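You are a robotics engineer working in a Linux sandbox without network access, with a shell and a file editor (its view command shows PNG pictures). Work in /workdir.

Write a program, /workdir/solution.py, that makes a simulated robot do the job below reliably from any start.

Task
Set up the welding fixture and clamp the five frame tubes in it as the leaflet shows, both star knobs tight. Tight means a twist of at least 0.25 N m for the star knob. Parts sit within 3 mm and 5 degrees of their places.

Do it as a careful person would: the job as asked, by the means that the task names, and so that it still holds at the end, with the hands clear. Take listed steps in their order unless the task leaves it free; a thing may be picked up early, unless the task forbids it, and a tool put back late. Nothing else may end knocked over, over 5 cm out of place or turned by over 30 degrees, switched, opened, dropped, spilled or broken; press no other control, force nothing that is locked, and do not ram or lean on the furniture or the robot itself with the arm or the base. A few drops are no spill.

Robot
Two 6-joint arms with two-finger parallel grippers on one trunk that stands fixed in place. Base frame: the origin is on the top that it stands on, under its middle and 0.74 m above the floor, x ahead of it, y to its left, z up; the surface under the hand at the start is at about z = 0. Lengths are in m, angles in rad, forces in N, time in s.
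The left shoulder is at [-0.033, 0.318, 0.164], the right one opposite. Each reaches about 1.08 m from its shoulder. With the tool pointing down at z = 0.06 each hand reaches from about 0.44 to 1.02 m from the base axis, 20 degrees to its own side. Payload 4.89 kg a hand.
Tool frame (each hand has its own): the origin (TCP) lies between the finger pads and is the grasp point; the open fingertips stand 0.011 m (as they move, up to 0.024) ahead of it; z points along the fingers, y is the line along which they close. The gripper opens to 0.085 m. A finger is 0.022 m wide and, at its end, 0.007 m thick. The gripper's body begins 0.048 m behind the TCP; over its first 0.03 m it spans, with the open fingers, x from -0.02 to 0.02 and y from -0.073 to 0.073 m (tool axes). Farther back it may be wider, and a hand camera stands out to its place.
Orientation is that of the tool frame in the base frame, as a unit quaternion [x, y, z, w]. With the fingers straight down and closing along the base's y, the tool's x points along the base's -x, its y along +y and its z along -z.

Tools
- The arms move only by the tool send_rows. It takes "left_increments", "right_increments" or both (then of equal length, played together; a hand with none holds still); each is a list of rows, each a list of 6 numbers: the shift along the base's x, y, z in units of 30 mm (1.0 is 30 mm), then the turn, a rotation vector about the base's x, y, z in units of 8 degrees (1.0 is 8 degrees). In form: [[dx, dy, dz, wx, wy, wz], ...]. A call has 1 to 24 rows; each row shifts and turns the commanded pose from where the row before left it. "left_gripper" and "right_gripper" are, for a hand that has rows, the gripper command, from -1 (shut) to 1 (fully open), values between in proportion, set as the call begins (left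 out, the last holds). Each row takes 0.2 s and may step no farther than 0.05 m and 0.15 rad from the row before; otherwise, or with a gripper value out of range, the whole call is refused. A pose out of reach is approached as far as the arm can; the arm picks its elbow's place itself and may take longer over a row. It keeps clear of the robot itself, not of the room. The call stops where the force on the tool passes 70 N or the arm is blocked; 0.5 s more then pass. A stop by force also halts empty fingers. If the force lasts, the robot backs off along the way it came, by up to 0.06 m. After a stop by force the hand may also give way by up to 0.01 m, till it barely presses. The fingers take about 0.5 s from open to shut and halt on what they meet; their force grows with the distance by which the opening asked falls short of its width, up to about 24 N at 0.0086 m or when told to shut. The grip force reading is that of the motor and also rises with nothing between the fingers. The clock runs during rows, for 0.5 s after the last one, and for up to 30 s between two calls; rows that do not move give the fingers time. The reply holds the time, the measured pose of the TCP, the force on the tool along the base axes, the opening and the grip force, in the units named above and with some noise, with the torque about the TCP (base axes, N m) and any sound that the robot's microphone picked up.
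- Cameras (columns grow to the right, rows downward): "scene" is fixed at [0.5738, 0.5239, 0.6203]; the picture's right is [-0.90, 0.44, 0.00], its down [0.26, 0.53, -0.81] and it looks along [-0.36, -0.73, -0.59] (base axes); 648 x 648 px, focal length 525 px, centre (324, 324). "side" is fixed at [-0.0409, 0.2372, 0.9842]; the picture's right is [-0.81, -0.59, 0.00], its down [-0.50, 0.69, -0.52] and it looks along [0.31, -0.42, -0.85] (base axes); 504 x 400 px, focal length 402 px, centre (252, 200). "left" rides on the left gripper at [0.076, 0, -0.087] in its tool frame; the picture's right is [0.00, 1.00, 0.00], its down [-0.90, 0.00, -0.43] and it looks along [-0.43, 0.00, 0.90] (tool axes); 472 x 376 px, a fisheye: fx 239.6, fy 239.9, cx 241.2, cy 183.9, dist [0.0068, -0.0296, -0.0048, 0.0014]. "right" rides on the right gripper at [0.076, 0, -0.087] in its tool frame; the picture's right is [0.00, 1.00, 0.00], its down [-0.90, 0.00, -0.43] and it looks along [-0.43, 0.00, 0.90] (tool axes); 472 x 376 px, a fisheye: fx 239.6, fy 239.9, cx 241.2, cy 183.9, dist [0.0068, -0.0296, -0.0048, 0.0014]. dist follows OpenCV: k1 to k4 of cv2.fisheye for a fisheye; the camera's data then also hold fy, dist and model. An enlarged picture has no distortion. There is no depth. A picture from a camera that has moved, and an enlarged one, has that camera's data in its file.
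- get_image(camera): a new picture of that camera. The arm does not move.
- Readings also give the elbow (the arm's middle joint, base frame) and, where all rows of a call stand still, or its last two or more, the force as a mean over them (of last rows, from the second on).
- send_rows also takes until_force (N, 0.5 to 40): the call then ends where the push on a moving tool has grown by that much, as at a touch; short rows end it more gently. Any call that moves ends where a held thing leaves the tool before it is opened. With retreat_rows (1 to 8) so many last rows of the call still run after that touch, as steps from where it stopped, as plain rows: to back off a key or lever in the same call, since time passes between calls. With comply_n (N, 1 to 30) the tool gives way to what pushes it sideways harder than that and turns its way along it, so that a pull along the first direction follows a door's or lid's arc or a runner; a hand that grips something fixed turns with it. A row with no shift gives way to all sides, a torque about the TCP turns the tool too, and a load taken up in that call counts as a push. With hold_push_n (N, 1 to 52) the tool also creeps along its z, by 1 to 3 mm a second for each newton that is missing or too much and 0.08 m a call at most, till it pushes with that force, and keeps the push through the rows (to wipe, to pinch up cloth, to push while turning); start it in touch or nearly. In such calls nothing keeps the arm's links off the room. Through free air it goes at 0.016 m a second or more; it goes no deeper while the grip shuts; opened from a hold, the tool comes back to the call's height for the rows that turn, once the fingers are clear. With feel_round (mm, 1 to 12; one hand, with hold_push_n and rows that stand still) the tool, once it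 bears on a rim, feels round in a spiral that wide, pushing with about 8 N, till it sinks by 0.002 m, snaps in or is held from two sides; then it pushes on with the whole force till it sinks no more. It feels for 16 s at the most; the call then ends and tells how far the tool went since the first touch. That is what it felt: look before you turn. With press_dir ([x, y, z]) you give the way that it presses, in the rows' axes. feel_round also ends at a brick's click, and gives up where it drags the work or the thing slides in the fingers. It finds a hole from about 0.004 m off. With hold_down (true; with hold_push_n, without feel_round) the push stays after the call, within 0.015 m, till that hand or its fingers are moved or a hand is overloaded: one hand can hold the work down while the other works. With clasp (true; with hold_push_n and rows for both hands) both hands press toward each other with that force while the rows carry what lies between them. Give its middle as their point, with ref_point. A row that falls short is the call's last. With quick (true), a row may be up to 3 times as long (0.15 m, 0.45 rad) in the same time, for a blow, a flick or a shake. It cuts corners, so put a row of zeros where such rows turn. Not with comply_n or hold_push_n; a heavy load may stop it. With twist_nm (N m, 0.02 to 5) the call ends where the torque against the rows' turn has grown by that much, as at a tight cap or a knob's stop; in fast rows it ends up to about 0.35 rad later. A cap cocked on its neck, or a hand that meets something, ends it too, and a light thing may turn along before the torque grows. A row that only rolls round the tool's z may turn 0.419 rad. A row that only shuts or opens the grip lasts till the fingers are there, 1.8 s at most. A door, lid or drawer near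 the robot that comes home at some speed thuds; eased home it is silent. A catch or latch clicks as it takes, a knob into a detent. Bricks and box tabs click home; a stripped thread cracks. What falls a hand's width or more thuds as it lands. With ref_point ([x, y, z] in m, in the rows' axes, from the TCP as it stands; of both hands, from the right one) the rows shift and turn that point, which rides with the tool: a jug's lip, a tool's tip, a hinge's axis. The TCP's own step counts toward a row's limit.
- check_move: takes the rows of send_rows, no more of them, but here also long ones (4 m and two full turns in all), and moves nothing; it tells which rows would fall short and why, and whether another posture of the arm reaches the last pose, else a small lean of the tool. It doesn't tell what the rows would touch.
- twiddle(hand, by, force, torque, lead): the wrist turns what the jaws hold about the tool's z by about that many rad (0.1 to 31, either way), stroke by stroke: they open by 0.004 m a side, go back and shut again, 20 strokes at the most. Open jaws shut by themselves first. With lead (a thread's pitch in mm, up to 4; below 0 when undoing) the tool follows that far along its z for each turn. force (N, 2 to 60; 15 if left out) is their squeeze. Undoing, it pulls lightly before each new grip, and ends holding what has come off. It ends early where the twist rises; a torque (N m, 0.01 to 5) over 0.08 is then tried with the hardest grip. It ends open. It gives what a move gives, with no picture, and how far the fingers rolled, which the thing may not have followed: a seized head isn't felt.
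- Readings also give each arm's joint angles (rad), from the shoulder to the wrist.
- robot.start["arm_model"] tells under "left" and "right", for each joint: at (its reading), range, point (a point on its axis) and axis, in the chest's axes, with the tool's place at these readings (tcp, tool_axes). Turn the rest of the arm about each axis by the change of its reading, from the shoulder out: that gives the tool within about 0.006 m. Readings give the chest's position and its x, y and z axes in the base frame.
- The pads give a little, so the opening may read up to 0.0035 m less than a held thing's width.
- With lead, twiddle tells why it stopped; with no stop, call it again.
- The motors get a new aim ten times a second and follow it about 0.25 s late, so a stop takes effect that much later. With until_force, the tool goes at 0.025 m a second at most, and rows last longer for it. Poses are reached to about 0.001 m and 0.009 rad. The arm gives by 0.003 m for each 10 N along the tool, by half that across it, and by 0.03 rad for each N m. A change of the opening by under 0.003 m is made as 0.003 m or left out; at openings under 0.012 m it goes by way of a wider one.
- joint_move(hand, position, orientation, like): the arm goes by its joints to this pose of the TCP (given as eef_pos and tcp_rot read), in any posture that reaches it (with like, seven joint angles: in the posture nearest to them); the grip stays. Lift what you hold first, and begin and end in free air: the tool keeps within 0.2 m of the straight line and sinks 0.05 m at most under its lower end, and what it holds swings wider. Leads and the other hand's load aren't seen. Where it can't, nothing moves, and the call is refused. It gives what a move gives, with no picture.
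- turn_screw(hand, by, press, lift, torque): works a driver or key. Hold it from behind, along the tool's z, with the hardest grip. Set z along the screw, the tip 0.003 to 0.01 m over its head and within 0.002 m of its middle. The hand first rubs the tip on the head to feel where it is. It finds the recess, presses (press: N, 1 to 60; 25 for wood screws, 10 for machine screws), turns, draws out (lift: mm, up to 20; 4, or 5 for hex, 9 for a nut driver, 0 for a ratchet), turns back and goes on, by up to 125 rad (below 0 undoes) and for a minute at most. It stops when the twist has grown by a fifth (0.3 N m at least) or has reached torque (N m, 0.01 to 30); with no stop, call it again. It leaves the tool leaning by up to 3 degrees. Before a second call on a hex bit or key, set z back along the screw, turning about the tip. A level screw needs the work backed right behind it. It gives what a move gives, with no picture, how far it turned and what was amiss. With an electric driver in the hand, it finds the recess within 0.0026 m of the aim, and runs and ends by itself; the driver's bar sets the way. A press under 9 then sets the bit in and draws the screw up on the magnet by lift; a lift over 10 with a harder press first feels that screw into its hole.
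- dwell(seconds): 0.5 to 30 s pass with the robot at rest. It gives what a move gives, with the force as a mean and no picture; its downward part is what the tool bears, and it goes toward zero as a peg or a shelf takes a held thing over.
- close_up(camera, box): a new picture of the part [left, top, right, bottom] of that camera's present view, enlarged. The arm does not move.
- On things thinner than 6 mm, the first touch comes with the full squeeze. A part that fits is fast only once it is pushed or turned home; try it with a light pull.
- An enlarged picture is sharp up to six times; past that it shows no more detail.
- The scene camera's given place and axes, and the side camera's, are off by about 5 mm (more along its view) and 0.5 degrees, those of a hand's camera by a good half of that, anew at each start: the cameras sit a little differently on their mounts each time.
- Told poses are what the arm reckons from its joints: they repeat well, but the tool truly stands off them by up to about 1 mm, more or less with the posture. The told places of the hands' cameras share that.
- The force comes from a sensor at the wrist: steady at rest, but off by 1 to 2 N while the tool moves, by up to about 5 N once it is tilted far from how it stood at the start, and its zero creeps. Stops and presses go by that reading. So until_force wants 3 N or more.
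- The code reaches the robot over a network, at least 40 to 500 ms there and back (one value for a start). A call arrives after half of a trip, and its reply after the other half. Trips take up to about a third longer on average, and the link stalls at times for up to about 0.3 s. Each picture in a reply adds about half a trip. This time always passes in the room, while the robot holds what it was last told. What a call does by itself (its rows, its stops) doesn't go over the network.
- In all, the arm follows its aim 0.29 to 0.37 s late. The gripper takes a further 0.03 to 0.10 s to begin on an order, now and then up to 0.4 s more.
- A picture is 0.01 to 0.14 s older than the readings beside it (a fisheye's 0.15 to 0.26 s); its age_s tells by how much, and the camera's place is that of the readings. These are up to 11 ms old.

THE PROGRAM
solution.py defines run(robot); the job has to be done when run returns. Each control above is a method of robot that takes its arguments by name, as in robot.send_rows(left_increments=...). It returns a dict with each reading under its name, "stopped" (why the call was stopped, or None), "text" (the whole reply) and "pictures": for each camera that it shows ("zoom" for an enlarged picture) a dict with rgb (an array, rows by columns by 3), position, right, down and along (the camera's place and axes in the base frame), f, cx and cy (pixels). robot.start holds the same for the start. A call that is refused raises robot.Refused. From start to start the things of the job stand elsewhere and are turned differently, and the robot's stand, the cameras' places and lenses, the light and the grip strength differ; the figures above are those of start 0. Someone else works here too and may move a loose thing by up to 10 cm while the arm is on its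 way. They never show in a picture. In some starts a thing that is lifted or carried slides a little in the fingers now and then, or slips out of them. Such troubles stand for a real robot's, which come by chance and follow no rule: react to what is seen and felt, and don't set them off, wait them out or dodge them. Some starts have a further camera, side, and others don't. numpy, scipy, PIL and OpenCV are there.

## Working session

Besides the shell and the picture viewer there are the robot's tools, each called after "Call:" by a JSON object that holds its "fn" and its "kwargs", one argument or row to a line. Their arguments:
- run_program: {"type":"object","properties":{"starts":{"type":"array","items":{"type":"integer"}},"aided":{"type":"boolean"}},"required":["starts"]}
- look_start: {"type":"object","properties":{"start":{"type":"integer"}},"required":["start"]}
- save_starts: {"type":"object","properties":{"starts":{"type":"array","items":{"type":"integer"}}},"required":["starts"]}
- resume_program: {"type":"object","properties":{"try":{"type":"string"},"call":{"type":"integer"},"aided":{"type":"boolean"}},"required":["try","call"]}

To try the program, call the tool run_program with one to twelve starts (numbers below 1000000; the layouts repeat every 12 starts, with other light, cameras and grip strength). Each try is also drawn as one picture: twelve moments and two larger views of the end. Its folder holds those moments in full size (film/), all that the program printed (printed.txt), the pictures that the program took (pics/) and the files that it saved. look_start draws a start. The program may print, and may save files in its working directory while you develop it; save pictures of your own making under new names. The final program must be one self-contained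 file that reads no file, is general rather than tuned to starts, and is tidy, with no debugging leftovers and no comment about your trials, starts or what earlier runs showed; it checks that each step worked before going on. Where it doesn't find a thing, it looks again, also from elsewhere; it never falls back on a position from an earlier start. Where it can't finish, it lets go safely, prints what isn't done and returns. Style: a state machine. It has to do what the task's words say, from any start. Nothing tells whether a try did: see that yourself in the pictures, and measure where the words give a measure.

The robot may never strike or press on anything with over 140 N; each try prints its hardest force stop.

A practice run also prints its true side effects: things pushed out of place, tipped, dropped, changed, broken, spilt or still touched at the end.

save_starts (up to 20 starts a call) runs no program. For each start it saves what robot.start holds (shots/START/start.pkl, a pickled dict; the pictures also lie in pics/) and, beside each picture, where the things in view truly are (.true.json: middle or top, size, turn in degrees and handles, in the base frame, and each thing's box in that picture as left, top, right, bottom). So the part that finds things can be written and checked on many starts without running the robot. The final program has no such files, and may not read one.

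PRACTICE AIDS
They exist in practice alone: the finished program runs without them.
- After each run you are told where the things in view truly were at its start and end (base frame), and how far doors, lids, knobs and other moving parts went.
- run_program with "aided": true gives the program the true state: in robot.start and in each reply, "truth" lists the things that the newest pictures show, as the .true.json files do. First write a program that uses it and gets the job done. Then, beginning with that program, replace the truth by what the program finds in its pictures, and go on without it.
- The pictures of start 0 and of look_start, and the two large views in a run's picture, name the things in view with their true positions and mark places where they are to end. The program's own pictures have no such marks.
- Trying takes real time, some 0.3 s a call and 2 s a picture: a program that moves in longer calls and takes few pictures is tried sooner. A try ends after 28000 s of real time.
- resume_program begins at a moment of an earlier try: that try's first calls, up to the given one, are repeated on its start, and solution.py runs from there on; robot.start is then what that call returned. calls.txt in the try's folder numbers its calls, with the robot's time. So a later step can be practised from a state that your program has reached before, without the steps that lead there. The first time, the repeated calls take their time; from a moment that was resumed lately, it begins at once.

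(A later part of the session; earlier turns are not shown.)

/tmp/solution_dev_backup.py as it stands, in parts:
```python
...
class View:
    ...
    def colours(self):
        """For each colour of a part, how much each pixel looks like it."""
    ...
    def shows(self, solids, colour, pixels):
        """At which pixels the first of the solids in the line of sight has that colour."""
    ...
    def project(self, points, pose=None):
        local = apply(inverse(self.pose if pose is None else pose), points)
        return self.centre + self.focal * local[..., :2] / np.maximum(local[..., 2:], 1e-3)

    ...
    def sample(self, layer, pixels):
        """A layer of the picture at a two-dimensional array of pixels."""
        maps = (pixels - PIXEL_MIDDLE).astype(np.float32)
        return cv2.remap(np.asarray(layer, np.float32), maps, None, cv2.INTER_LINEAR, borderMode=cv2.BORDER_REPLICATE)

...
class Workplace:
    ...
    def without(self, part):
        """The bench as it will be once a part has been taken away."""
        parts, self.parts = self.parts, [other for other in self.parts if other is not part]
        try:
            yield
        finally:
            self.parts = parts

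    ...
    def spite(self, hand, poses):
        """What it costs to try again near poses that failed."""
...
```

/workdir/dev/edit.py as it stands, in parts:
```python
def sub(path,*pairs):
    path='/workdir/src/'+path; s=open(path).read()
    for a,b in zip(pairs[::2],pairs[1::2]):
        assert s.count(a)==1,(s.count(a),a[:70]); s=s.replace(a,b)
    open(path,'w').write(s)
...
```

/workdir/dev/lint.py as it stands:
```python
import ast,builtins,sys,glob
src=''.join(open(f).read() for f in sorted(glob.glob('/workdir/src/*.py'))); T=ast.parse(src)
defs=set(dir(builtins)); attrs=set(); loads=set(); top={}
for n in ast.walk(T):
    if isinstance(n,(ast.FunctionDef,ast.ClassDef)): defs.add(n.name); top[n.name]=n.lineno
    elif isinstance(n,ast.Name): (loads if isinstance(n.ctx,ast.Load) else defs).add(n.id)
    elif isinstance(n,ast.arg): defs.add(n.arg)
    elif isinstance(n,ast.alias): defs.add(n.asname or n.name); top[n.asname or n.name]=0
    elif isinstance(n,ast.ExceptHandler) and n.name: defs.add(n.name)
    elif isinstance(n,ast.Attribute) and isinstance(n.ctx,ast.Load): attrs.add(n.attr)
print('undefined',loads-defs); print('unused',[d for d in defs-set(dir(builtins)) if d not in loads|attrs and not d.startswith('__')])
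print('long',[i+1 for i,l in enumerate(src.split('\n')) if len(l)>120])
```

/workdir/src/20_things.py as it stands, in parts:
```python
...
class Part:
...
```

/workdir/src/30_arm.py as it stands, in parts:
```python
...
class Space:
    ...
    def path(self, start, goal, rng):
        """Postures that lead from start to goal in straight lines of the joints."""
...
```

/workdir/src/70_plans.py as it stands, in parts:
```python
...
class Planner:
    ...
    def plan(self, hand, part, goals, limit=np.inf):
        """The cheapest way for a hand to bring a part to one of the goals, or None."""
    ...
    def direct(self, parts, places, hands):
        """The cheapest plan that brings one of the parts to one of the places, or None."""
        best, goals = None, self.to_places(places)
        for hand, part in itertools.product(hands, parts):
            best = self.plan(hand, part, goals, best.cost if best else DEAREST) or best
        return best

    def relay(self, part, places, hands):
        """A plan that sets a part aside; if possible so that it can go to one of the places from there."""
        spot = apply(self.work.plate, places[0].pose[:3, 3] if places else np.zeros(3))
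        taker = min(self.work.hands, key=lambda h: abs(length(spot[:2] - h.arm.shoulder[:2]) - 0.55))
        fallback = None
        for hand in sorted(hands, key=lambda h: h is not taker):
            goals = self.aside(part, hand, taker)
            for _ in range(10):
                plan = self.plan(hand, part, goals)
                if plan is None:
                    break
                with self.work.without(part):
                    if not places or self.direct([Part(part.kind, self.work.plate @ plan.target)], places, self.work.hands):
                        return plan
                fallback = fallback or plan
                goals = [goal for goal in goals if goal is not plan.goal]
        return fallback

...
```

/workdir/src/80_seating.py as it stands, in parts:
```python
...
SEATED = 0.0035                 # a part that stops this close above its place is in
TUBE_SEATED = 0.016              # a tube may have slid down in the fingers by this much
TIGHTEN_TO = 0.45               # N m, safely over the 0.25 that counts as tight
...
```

```bash
cd /workdir && cat src/50_parts.py; cat dev/t_plan.py; cat /tmp/plan_before.txt | head -40
```

```text
# ------------------------------------------------------------------ finding the parts

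FOUND = 0.35                    # the least score of an outline that counts as a part
# How far a pose may be off: three shifts and three turns.
LYING = np.array([0.02, 0.02, 0, 0, 0, 0.5])
NEARLY_LYING = np.array([0.02, 0.02, 0.002, 0.02, 0.02, 0.5])
TUMBLED = np.array([0.02, 0.02, 0.005, 0.1, 0.1, 0.5])
ANYHOW = np.array([0.02, 0.02, 0.02, 0.3, 0.3, 0.5])


def outline(view, kind, pose, whole):
    """Points of a part, in its frame, that make its outline in a view, and their normals."""
    pieces, scale = [], view.scale(apply(pose, kind.middle))
    spacing = np.clip(8 / scale, 0.002, 0.004)
    for corners in kind.hulls if whole else kind.coloured(pose[2, :3]):
        pixels = view.project(apply(pose, corners))
        order = cv2.convexHull(pixels.astype(np.float32), returnPoints=False).ravel()
        sides = np.roll(pixels[order], -1, axis=0) - pixels[order]
        pieces.append((corners[order], pixels[order], unit(sides)[:, ::-1] * (1, -1)))
    all_points, all_normals = [], []
    for corners, pixels, normals in pieces:
        sides = np.roll(corners, -1, axis=0) - corners
        spans = np.minimum(length(sides), length(np.roll(pixels, -1, axis=0) - pixels) / scale)
        ends = np.cumsum(spans)
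        stations = np.arange(spacing / 2, ends[-1], spacing)
        k = np.searchsorted(ends, stations)
        points = corners[k] + sides[k] * (1 - (ends[k] - stations) / spans[k])[:, None]
        outside = view.project(apply(pose, points)) + normals[k] * 0.001 * scale
        free = np.all([np.max(outside @ n.T - np.sum(p * n, axis=1), axis=1) > 0 for _, p, n in pieces], axis=0)
        all_points.append(points[free])
        all_normals.append(normals[k][free])
    if kind.bore and abs(pose[2, 2]) > 0.7:
        side = np.sign(pose[2, 2])
        points, normals = rims(view, pose, Z * side * kind.body[0].half[2], kind.bore)
        all_points.append(points)
        all_normals.append(-side * normals)
    return np.vstack(all_points), np.vstack(all_normals)


def visible_outline(view, kind, pose, solids, whole=False):
    points, normals = outline(view, kind, pose, whole)
    pegs = [peg.moved(pose) for peg in kind.pegs]
    seen = view.sees(apply(pose, points), Solids(solids.prisms + pegs) if pegs else solids, border=6)
    return points[seen], normals[seen]


def showing(views, kind, pose):
    """The views that may hold something of a part."""
    middle = apply(pose, kind.middle)
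    return [view for view in views if np.all(
        np.abs(view.project(middle) - view.size / 2) < view.size / 2 + kind.size * view.scale(middle))]


def score(kind, pose, views, solids):
    """How well the part's colour ends at its outline: on the whole, and on its worst side.

    Before things of the same colour, an edge in the picture has to do instead.
    """
    steps, sides, agreement = [], [], []
    for view in views:
        for point, normal, shown in kind.marks:
            point = apply(pose, point[None])
            if angle(pose[:3, :3] @ normal, view.pose[:3, 3] - point[0]) < 0.8 and view.sees(point, solids)[0]:
                agreement.append(1 - abs(view.sample(view.colours[kind.colour], view.project(point)[None])[0, 0] - shown))
        points, normals = visible_outline(view, kind, pose, solids)
        if len(points):
            points = apply(pose, points)
            across = normals * np.maximum(0.0025 * view.scale(points), 2)[:, None]
            pixels = view.project(points)
            inner, outer = view.sample(view.colours[kind.colour], np.array([pixels - across, pixels + across]))
            step = inner - outer
            doubtful = view.shows(solids, kind.colour, pixels - across) | view.shows(solids, kind.colour, pixels + across)
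            if doubtful.any():
                step = np.where(doubtful, inner * np.clip(2 * view.sharpness(points, normals) - 0.7, 0, 1), step)
            steps.append(step)
            way = normals @ view.pose[:2, :2].T
            sides.append(np.floor(np.arctan2(way[:, 1], way[:, 0]) * 4 / np.pi))
    if sum(map(len, steps)) < 12:
        return 0.0
    steps, sides = np.concatenate(steps), np.concatenate(sides)
    worst = min(steps[sides == k].mean() for k in set(sides) if np.sum(sides == k) > 1)
    return float(2 * steps.mean() + worst) / 3 * min(1, 0.5 + 0.7 * np.mean(agreement or [1]))


def fit(kind, pose, views, solids, play, reaches=(0.007, 0.004, 0.002, 0.0012), axes=np.eye(3)):
    """The pose near a given one that best fits the part's outline in the views.

    The play tells how far the given pose may be off, along and about the axes.
    """
    middle, x = apply(pose, kind.middle), np.zeros(6)

    def posed(x):
        return shifted(turn_about(middle, axes @ (x * play)[3:]) @ pose, axes @ (x * play)[:3])

    for reach in reaches:
        found, now = [], posed(x)
        for view in views:
            points, normals = visible_outline(view, kind, now, solids)
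            if len(points):
                pixels, weights = view.edges(apply(now, points), normals, reach, view.colours[kind.colour])
                noise = np.hypot(0.5, reach / 4 * view.scale(apply(now, points)))
                found.append((view, points, normals, pixels, weights, noise))

        def misfit(x):
            rows, moved = [x], posed(x)
            for view, points, normals, pixels, weights, noise in found:
                off = np.sum(normals * (view.project(apply(moved, points)) - pixels), axis=1) / noise
                rows.append(0.5 * weights * off / (1 + off ** 2) ** 0.3)
            return np.concatenate(rows)

        x = optimize.least_squares(misfit, x, method="lm", ftol=1e-3).x
    return posed(x)


def slide(kind, pose, view, downs):
    """Where a part now sits that had this pose in the fingers; None if it has not moved.

    It can only have slid down, in one of these directions of the tool's frame, and turned
    between the pads. Its silhouette is tried on the picture's edges for all such moves,
    and a move has to earn its place by a clearly better match.
    """
    axes, pinch = view.tool[:3, :3], apply(view.tool, 0.012 * Z)
    ways = unit(np.linspace(*downs, 1 + int(angle(*downs) / 0.3))[::-1] * (1, 0, 1)) @ axes.T
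    falls, drifts, ways = (np.array(column) for column in zip(*itertools.product(
        np.arange(26) / 1000, np.linspace(-1, 1, 7), ways)))
    levers = np.cross(apply(pose, kind.middle) - pinch, ways) @ axes[:, 1]
    best = -np.inf, None
    for pitch in np.radians(np.arange(-60, 61, 2)):
        turned = turn_about(pinch, pitch * axes[:, 1]) @ pose
        points, normals = visible_outline(view, kind, turned, Solids([]), whole=True)
        shifts = falls[:, None] * ways + drifts[:, None] * np.cross(axes[:, 1], ways) * (0.001 + 0.012 * abs(pitch))
        moved = (falls > 0.0015) | (pitch != 0)
        doubt = 0.07 * moved + 3 * falls + 0.02 * np.abs(drifts)
        doubt += abs(pitch) * np.where(levers * np.sign(pitch) > 0.006, 0.15, 0.6)
        if len(points) > 12:
            merit = view.sharpness(apply(turned, points) + shifts[:, None], normals).mean(1) - doubt
            k = np.argmax(merit)
            if merit[k] > best[0]:
                best = merit[k], shifted(turned, shifts[k]) if falls[k] > 0.0025 or abs(pitch) > 0.1 else None
    return best[1]


def footprints(kind, rest, yaw):
    """Stencils of the part seen from above, of a band round it, and of the grain of its outline."""
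    pose = kind.resting(rest, yaw, 0, 0, 0)
    offsets = Chart.stencil(kind.size + 0.014)
    inside = np.zeros(offsets.shape[:2], np.uint8)
    for corners in kind.hulls:
        cells = (apply(pose, corners)[:, 1::-1] - offsets[0, 0]) / Chart.PITCH
        cv2.fillConvexPoly(inside, cv2.convexHull(np.int32(cells * 16)), 1, shift=4)
    distance = ndimage.distance_transform_edt(inside == 0) * Chart.PITCH
    core, band = ndimage.binary_erosion(inside), (distance > 0.002) & (distance < 0.009)
    a, b = np.gradient(ndimage.gaussian_filter(inside.astype(float), 0.6))
    return core / core.sum(), band / band.sum(), np.array([a * a - b * b, 2 * a * b]) / np.sum(a * a + b * b)


def proposals(kind, rest, views, chart, solids, lift=0.0, by_edges=False):
    """Poses at which the views, laid flat at the part's height, show its shape in its colour.

    Before things of the same colour only its edges can give it away.
    """
    height = lift + np.mean([apply(rest, c)[:, 2].mean() + 0.002 for c in kind.coloured(rest[2, :3])])
    sums, weights = np.zeros((4, *chart.shape), np.float32), np.zeros((2, *chart.shape), np.float32)
    for view in views:
        seen = chart.seen(view, solids, height)
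        masks = np.array([seen & chart.clear_of(view, solids, kind.colour, height), seen])
        sums[:2] += masks * chart.lay(view, view.colours[kind.colour], height)
        weights += masks
        if by_edges and seen.any():
            sums[2:] += seen * chart.grain(view, height)
    telling, colour, *grain = sums / np.maximum(weights, 1)[[0, 1, 1, 1]]
    upright = abs(rest[2, 2]) > 0.99
    period = kind.period if upright or kind in TUBES else 2 * np.pi
    yaws = np.arange(0, period + 1e-6, min(0.008 / kind.size, 0.25))
    best, best_yaw = np.zeros((2, *chart.shape))
    for yaw in yaws:
        core, band, rim = footprints(kind, rest, yaw)
        match = correlate((telling + colour) / 2 if by_edges else telling, core - band)
        if by_edges:
            match += correlate(colour, core) * sum(map(correlate, grain, rim))
        best_yaw[match > best] = yaw
        best = np.maximum(best, match)
    peaks = np.argwhere((best == ndimage.maximum_filter(best, 9)) & (best > 0.2))
    peaks = sorted(map(tuple, peaks), key=lambda cell: -best[cell])
    return [kind.resting(rest, best_yaw[cell], *chart.xy[cell], chart.ground[cell]) for cell in peaks]


def overlaps(part, solids):
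    """Whether a part lies well inside other things."""
    core = part.kind.middle + 0.6 * (part.kind.skin - part.kind.middle)
    return np.mean(solids.distance(apply(part.pose, core)) < 0) > 0.15


def refined(kind, pose, views, solids):
    """The part near a pose. It keeps that pose's height and tilt unless the views speak against them."""
    pose = fit(kind, pose, views, solids, LYING)
    parts = [Part(kind, pose, score(kind, pose, views, solids))]
    if len(views) > 1 and 0.1 < parts[0].score < 0.65:
        pose = fit(kind, pose, views, solids, ANYHOW)
        if apply(pose, kind.corners)[:, 2].min() > -0.0025:
            parts.append(Part(kind, pose, score(kind, pose, views, solids) - 0.12))
    return max(parts, key=lambda part: part.score)


def lying(kind, count, views, chart, plate, things):
    """Possible parts of a kind that lie on the bench or the rack as they usually do."""
    solids, found = Solids(things), []

    def possible(pose):
        above_bench = apply(pose, kind.corners)[:, 2].min() > -0.006
        return above_bench and over(BENCH, plate, pose[:3, 3]) and not overlaps(Part(kind, pose), solids)

    for rest in kind.rests[:kind.usual] + [UPRIGHT] * (kind in PLUGS):
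        poses = proposals(kind, rest, views, chart, solids)
        poses = itertools.islice(filter(possible, poses), 2 * count + 2)
        found += [refined(kind, pose, showing(views, kind, pose), solids) for pose in poses]
    return found


def settled(kind, pose, chart, relief):
    """The pose in which a part, let down at this one, comes to rest on a relief."""
    weight = apply(pose, kind.bulk.mean(0))
    points, tilt = apply(pose, kind.bulk) - weight, np.zeros(3)
    steps = np.array(list(itertools.product((0, -1, 1, -3, 3), (0, -1, 1, -3, 3), [0])))
    for size in [0.03] * 10 + [0.01] * 3:
        tilts = tilt + size * steps
        tilted = points @ Rotation.from_rotvec(tilts).as_matrix().transpose(0, 2, 1)
        heights = np.max(relief[chart.cells(weight + tilted)] - tilted[..., 2], axis=1)
        best = np.argmin(heights + 0.002 * length(tilts))
        tilt = tilts[best]
    return shifted(turn_about(weight, tilt) @ pose, Z * (heights[best] - weight[2]))


def tumbled(kind, count, views, chart, plate, things):
    """Possible parts of a kind that lie any way up, also across or on top of other things."""
    solids, starts = Solids(things), []
    relief = chart.relief(solids)
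    reliefs = relief, ndimage.grey_erosion(relief, 5)
    for rest, lift in itertools.product(kind.rests, (0, 0.016, 0.032)):
        poses = proposals(kind, rest, views, chart, solids, lift, by_edges=True)[:count + 2]
        spins = _spins(6 if kind is KNOB and abs(rest[2, 2]) < 0.9 else 1)      # it looks round from above
        for pose, spin, heights in itertools.product(poses, spins, reliefs):
            middle = frame(apply(pose, kind.middle))
            start = settled(kind, middle @ spin @ inverse(middle) @ pose, chart, heights)
            new = all(np.abs(apply(start, kind.skin) - apply(other, kind.skin)).max() > 0.005 for other in starts)
            if new and over(BENCH, plate, start[:3, 3]) and start[2, 3] < 0.15:
                starts.append(start)

    def fitted(pose, reaches):
        near = showing(views, kind, pose)
        pose = fit(kind, pose, near, solids, TUMBLED, reaches)
        points = apply(pose, kind.bulk)
        gap = min(solids.distance(points).min(), points[:, 2].min())
        return Part(kind, pose, score(kind, pose, near, solids) - 0.05 - 40 * max(abs(gap) - 0.003, 0))

    rough = sorted((fitted(start, (0.007, 0.004)) for start in starts), key=lambda part: -credit(part, plate))
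    return [fitted(part.pose, (0.004, 0.002, 0.0012)) for part in rough[:8 + 4 * count]]


def credit(part, plate):
    """A candidate's score, less where a shadow between the parts on the plate could pass for it."""
    shady = part.kind is KNOB and over(PLATE, plate, part.middle) and part.middle[2] < plate[2, 3] + STUD_TOP
    return part.score - 0.25 * shady


def find_parts(kind, count, views, chart, plate, things, guesses, sure):
    """Up to so many parts of a kind, each with room of its own. The search goes on until all are sure."""
    expected = [refined(kind, pose, showing(views, kind, pose), Solids(things)) for pose in guesses]
    found = list(expected)
    for search in (lying, tumbled):
        found += search(kind, count, views, chart, plate, things)
        parts = []
        for part in sorted(found, key=lambda part: -credit(part, plate) - 0.12 * (part in expected)):
            taken = Solids(things + [p for other in parts for p in other.prisms()])
            if credit(part, plate) > FOUND and len(parts) < count and not overlaps(part, taken):
                parts.append(part)
        if len(parts) == count and min(credit(part, plate) for part in parts) > sure:
            break
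    return parts


exec(open('/workdir/dev/lib.py').read())
def from_truth(s,w):
    parts=[]
    for t in truth(s):
        k=BYNAME[t['name']]; yaw=np.radians(t['yaw']); c=np.array(t['centre'])
        if k is BLOCK: R=turn(Z*yaw)@(k.rests[0] if t['tilt']>10 else np.eye(4))
        elif k is PIN: R=turn(Z*yaw)@(turn(Y*np.pi/2) if t['tilt']>10 else np.eye(4))
        elif k in TUBES: R=turn(Z*yaw)@turn(Y*np.pi/2)
        else: R=turn(Z*yaw)
        R[:3,3]=0; m=(k.corners.min(0)+k.corners.max(0))/2
        c[2]={0.013:0.0125}.get(c[2],c[2])
        parts.append(Part(k,shifted(R,c-apply(R,m))))
    return parts
def set_joints(h,q):
    pose=h.arm.forward(q)[0][0]; j=np.zeros(7); j[Arm.JOINTS]=q
    h.readings.update({h.name+'_joint angles':j,h.name+'_eef_pos':pose[:3,3],h.name+'_tcp_rot':Rotation.from_matrix(pose[:3,:3]).as_quat()})
tilt=lambda p: int(round(np.degrees(angle(p[:3,2],-Z))))
if __name__=='__main__':
  for s in map(int,sys.argv[1:]):
    w=workplace(s); w.choose_parking()
    try: w.parts=[Part(BYNAME[n],p) for n,p in pickle.load(open(f'dev/parts{s}.pkl','rb'))]
    except FileNotFoundError: w.parts=from_truth(s,w)
    for h in w.hands: set_joints(h,h.parking)
    P=Planner(w); places=leaflet_places(); t0=time.time(); out=[]
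    for it in range(30):
        todo=[p for p in places if p.part is None]
        if not todo: break
        todo=[p for p in todo if p.step==todo[0].step]
        loose=[p for p in w.parts if p.kind is todo[0].kind and p.place is None]
        if not loose:
            todo[0].part=True; continue
        t=time.time(); plan=P.best(loose,todo,w.hands)
        if plan is None: out.append(f'NOPLAN {todo[0].label} {[p.middle for p in loose]}'); todo[0].part=True; w.parts.remove(loose[0]); continue
        h=plan.hand; set_joints(w.other(h),w.other(h).parking)
        q0=h.arm.solve(plan.pick.hover)[0][0]; q1=h.arm.solve(plan.drop.hover)[0][0]
        w.parts.remove(plan.part); sp=Space(h.arm,w.obstacles(h),np.vstack([hand_balls(plan.width),plan.part.kind.balls(inverse(plan.grip))]))
        try: n=len(sp.path(q0,q1,w.rng))
        except Trouble: n='NOPATH'
        set_joints(h,q1); w.parts.append(plan.part)
        plan.part.pose=w.plate@plan.target; plan.part.place=plan.place
        if plan.place: plan.place.part=plan.part
        (plan.cost>3 or not plan.place or n=="NOPATH") and out.append(f"{plan.part.kind.name.split()[-1][:4]}{h.name[0].upper()}{'' if plan.place else '*ASIDE'} c{plan.cost:.1f} t{tilt(plan.pick.pose)}/{tilt(plan.drop.pose)} o{(plan.pick.opening-plan.width)*1000:.0f}/{(plan.drop.opening-plan.width)*1000:.0f}"+(f' n{n}' if n!=1 else ''))
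    print(s,f'{time.time()-t0:.0f}s',' | '.join(out),flush=True)
0 15s tubeR c6.0 t15/15 o22/22 nNOPATH
1 29s blocR c6.3 t21/30 o22/22 n2 | blocR*ASIDE c13.2 t4/4 o22/22 | blocR c3.7 t12/15 o14/22 n3 | tubeR c5.1 t15/15 o22/22 n3 | pinR*ASIDE c11.0 t0/0 o22/22 | pinL c7.7 t45/45 o22/22 n2 | pinR*ASIDE c9.2 t0/0 o22/22 | pinR c7.2 t45/45 o22/22 n3 | tubeR c7.3 t15/15 o22/22 n2
2 12s pinR*ASIDE c10.7 t15/15 o22/22 | pinL c8.7 t60/30 o22/22 n3 | washR c4.1 t15/15 o22/22
3 14s tubeR*ASIDE c11.4 t45/45 o22/22
4 7s tubeR*ASIDE c10.5 t30/30 o22/22 n2 | pinR c3.4 t15/15 o22/22 n2 | tubeR*ASIDE c10.1 t45/45 o22/22
5 26s tubeL c3.2 t0/0 o22/22 n2 | pinL c3.1 t15/15 o22/22 n3 | tubeR c8.2 t30/30 o22/22 n2 | washR c7.7 t30/30 o22/22 n2
6 13s tubeR c4.0 t15/15 o22/22 n2 | tubeR c5.1 t15/15 o22/22 n3 | pinR c5.5 t30/30 o22/22 n2 | tubeR*ASIDE c10.8 t45/45 o22/22 n2
7 9s tubeR c6.8 t30/30 o22/22 n2 | pinR c3.5 t15/15 o22/22 | pinR c6.7 t45/45 o22/22 n2
8 15s tubeR c4.1 t0/0 o14/22 n2 | pinR c3.1 t15/15 o22/22 n2 | pinR c7.8 t45/45 o22/22 n3 | tubeR*ASIDE c10.9 t45/45 o22/22 | washR c3.5 t15/15 o22/22
9 15s blocR c3.1 t17/0 o22/22 n2 | tubeR c8.8 t30/30 o22/22 n2 | pinR c6.2 t30/30 o22/22 n2
10 16s blocL*ASIDE c8.5 t35/35 o8/22 | tubeR c5.1 t15/15 o22/22 n3 | pinR c3.8 t15/15 o22/22 | pinR c5.4 t30/30 o22/22 | tubeR c4.6 t0/0 o22/22 n2
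11 14s knobR c3.4 t0/0 o22/22

real	3m6.296s
user	3m4.216s
sys	0m0.334s
```

```bash
cd /workdir && (python dev/t_plan.py 0 1 2 3 4 5 > /tmp/pa.txt 2>&1 & python dev/t_plan.py 6 7 8 9 10 11 > /tmp/pb.txt 2>&1; wait; cat /tmp/pa.txt /tmp/pb.txt); python dev/lint.py
```

```text
0 16s tubeR c6.0 t15/15 o22/22 nNOPATH
1 34s blocR c6.3 t21/30 o22/22 n2 | blocR*ASIDE c13.6 t18/18 o22/22 | blocR c3.7 t12/15 o14/22 n3 | tubeR c5.1 t15/15 o22/22 n3 | pinR*ASIDE c11.0 t0/0 o22/22 | pinL c7.2 t45/45 o22/22 n3 | pinR*ASIDE c9.2 t0/0 o22/22 | pinR c7.2 t45/45 o22/22 n3 | tubeR c7.3 t15/15 o22/22 n2
2 13s pinR*ASIDE c10.7 t15/15 o22/22 | pinL c8.7 t60/30 o22/22 n3 | washR c4.1 t15/15 o22/22
3 18s tubeR*ASIDE c11.4 t45/45 o22/22
4 7s tubeR*ASIDE c10.5 t30/30 o22/22 n2 | pinR c3.4 t15/15 o22/22 n2 | tubeR*ASIDE c10.1 t45/45 o22/22
5 31s tubeL c3.2 t0/0 o22/22 n2 | pinL c3.1 t15/15 o22/22 n3 | tubeR c8.2 t30/30 o22/22 n2 | washR c7.7 t30/30 o22/22 n2
6 14s tubeR c4.0 t15/15 o22/22 n2 | tubeR c5.1 t15/15 o22/22 n3 | pinR c5.5 t30/30 o22/22 n2 | tubeR*ASIDE c10.8 t45/45 o22/22 n2
7 9s tubeR c6.8 t30/30 o22/22 n2 | pinR c3.5 t15/15 o22/22 | pinR c6.7 t45/45 o22/22 n2
8 17s tubeR c4.1 t0/0 o14/22 n2 | pinR c3.1 t15/15 o22/22 n2 | pinR c7.8 t45/45 o22/22 n3 | tubeR*ASIDE c10.9 t45/45 o22/22 | washR c3.5 t15/15 o22/22
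9 15s blocR c3.1 t17/0 o22/22 n2 | tubeR c8.8 t30/30 o22/22 n2 | pinR c6.2 t30/30 o22/22 n2
10 18s blocL*ASIDE c8.5 t35/35 o8/22 | tubeR c5.1 t15/15 o22/22 n3 | pinR c3.8 t15/15 o22/22 | pinR c5.4 t30/30 o22/22 | tubeR c4.6 t0/0 o22/22 n2
11 19s knobR c3.4 t0/0 o22/22
undefined set()
unused ['_']
long [1141, 1149, 1619, 1648, 1696, 1710]
```

```bash
cd /workdir && cat dev/edit.py dev/lint.py && awk 'length>120 {print FILENAME":"FNR": "$0}' src/*.py
```

```text
def sub(path,*pairs):
    path='/workdir/src/'+path; s=open(path).read()
    for a,b in zip(pairs[::2],pairs[1::2]):
        assert s.count(a)==1,(s.count(a),a[:70]); s=s.replace(a,b)
    open(path,'w').write(s)
def between(path,a,b,new):
    path='/workdir/src/'+path; s=open(path).read(); assert s.count(a)==1,(s.count(a),a)
    i=s.index(a); j=s.index(b,i+1) if b else len(s); open(path,'w').write(s[:i]+new+s[j:])
import ast,builtins,sys,glob
src=''.join(open(f).read() for f in sorted(glob.glob('/workdir/src/*.py'))); T=ast.parse(src)
defs=set(dir(builtins)); attrs=set(); loads=set(); top={}
for n in ast.walk(T):
    if isinstance(n,(ast.FunctionDef,ast.ClassDef)): defs.add(n.name); top[n.name]=n.lineno
    elif isinstance(n,ast.Name): (loads if isinstance(n.ctx,ast.Load) else defs).add(n.id)
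    elif isinstance(n,ast.arg): defs.add(n.arg)
    elif isinstance(n,ast.alias): defs.add(n.asname or n.name); top[n.asname or n.name]=0
    elif isinstance(n,ast.ExceptHandler) and n.name: defs.add(n.name)
    elif isinstance(n,ast.Attribute) and isinstance(n.ctx,ast.Load): attrs.add(n.attr)
print('undefined',loads-defs); print('unused',[d for d in defs-set(dir(builtins)) if d not in loads|attrs and not d.startswith('__')])
print('long',[i+1 for i,l in enumerate(src.split('\n')) if len(l)>120])
src/50_parts.py:64:                 agreement.append(1 - abs(view.sample(view.colours[kind.colour], view.project(point)[None])[0, 0] - shown))
src/50_parts.py:72:             doubtful = view.shows(solids, kind.colour, pixels - across) | view.shows(solids, kind.colour, pixels + across)
src/70_plans.py:106:         spots = np.array(list(itertools.product(np.arange(-0.32, 0.28, 0.03), np.arange(-0.52, 0.53, 0.03), [0.012 - PLATE_TOP])))
src/70_plans.py:135:             costs = costs + extra + self.work.spite(hand, part.pose @ grips) + 0.1 * np.abs(q - hand.joints) @ Arm.LEVERS
src/70_plans.py:183:                     if not places or self.direct([Part(part.kind, self.work.plate @ plan.target)], places, self.work.hands):
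src/70_plans.py:197:                 options.append((found.cost + cost[0] + abs(q[0, 5]) + 0.3 * np.abs(q[0] - hand.joints) @ Arm.LEVERS, hand, found))
```

```bash
cd /workdir && python - <<'E'
import sys; sys.path.insert(0,'/workdir/dev')
from edit import *
sub('50_parts.py',
"""                agreement.append(1 - abs(view.sample(view.colours[kind.colour], view.project(point)[None])[0, 0] - shown))
""","""                colour = view.sample(view.colours[kind.colour], view.project(point)[None])[0, 0]
                agreement.append(1 - abs(colour - shown))
""",
"""            inner, outer = view.sample(view.colours[kind.colour], np.array([pixels - across, pixels + across]))
            step = inner - outer
            doubtful = view.shows(solids, kind.colour, pixels - across) | view.shows(solids, kind.colour, pixels + across)
""","""            beside = np.array([pixels - across, pixels + across])
            inner, outer = view.sample(view.colours[kind.colour], beside)
            step = inner - outer
            doubtful = np.any([view.shows(solids, kind.colour, side) for side in beside], axis=0)
""")
sub('70_plans.py',
"""        spots = np.array(list(itertools.product(np.arange(-0.32, 0.28, 0.03), np.arange(-0.52, 0.53, 0.03), [0.012 - PLATE_TOP])))
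""","""        xs, ys = np.arange(-0.32, 0.28, 0.03), np.arange(-0.52, 0.53, 0.03)
        spots = np.array([(x, y, 0.012 - PLATE_TOP) for x in xs for y in ys])
""",
"""            costs = costs + extra + self.work.spite(hand, part.pose @ grips) + 0.1 * np.abs(q - hand.joints) @ Arm.LEVERS
""","""            extra += self.work.spite(hand, part.pose @ grips) + 0.1 * np.abs(q - hand.joints) @ Arm.LEVERS
            costs = costs + extra
""",
"""                with self.work.without(part):
                    if not places or self.direct([Part(part.kind, self.work.plate @ plan.target)], places, self.work.hands):
""","""                set_aside = Part(part.kind, self.work.plate @ plan.target)
                with self.work.without(part):
                    if not places or self.direct([set_aside], places, self.work.hands):
""",
"""                options.append((found.cost + cost[0] + abs(q[0, 5]) + 0.3 * np.abs(q[0] - hand.joints) @ Arm.LEVERS, hand, found))
""","""                cost += abs(q[0, 5]) + 0.3 * np.abs(q[0] - hand.joints) @ Arm.LEVERS
                options.append((found.cost + cost[0], hand, found))
""")
sub('80_seating.py',"TUBE_SEATED = 0.016              #","TUBE_SEATED = 0.016             #")
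E
python dev/lint.py; cat > dev/opt.py <<'E'
cv2.setNumThreads(1)
MOST_TROUBLES=20
MOST_SURVEYS=4
E
./build.sh dev/trace.py dev/opt.py
```

```text
undefined set()
unused ['_']
long []
2391 solution.py
```

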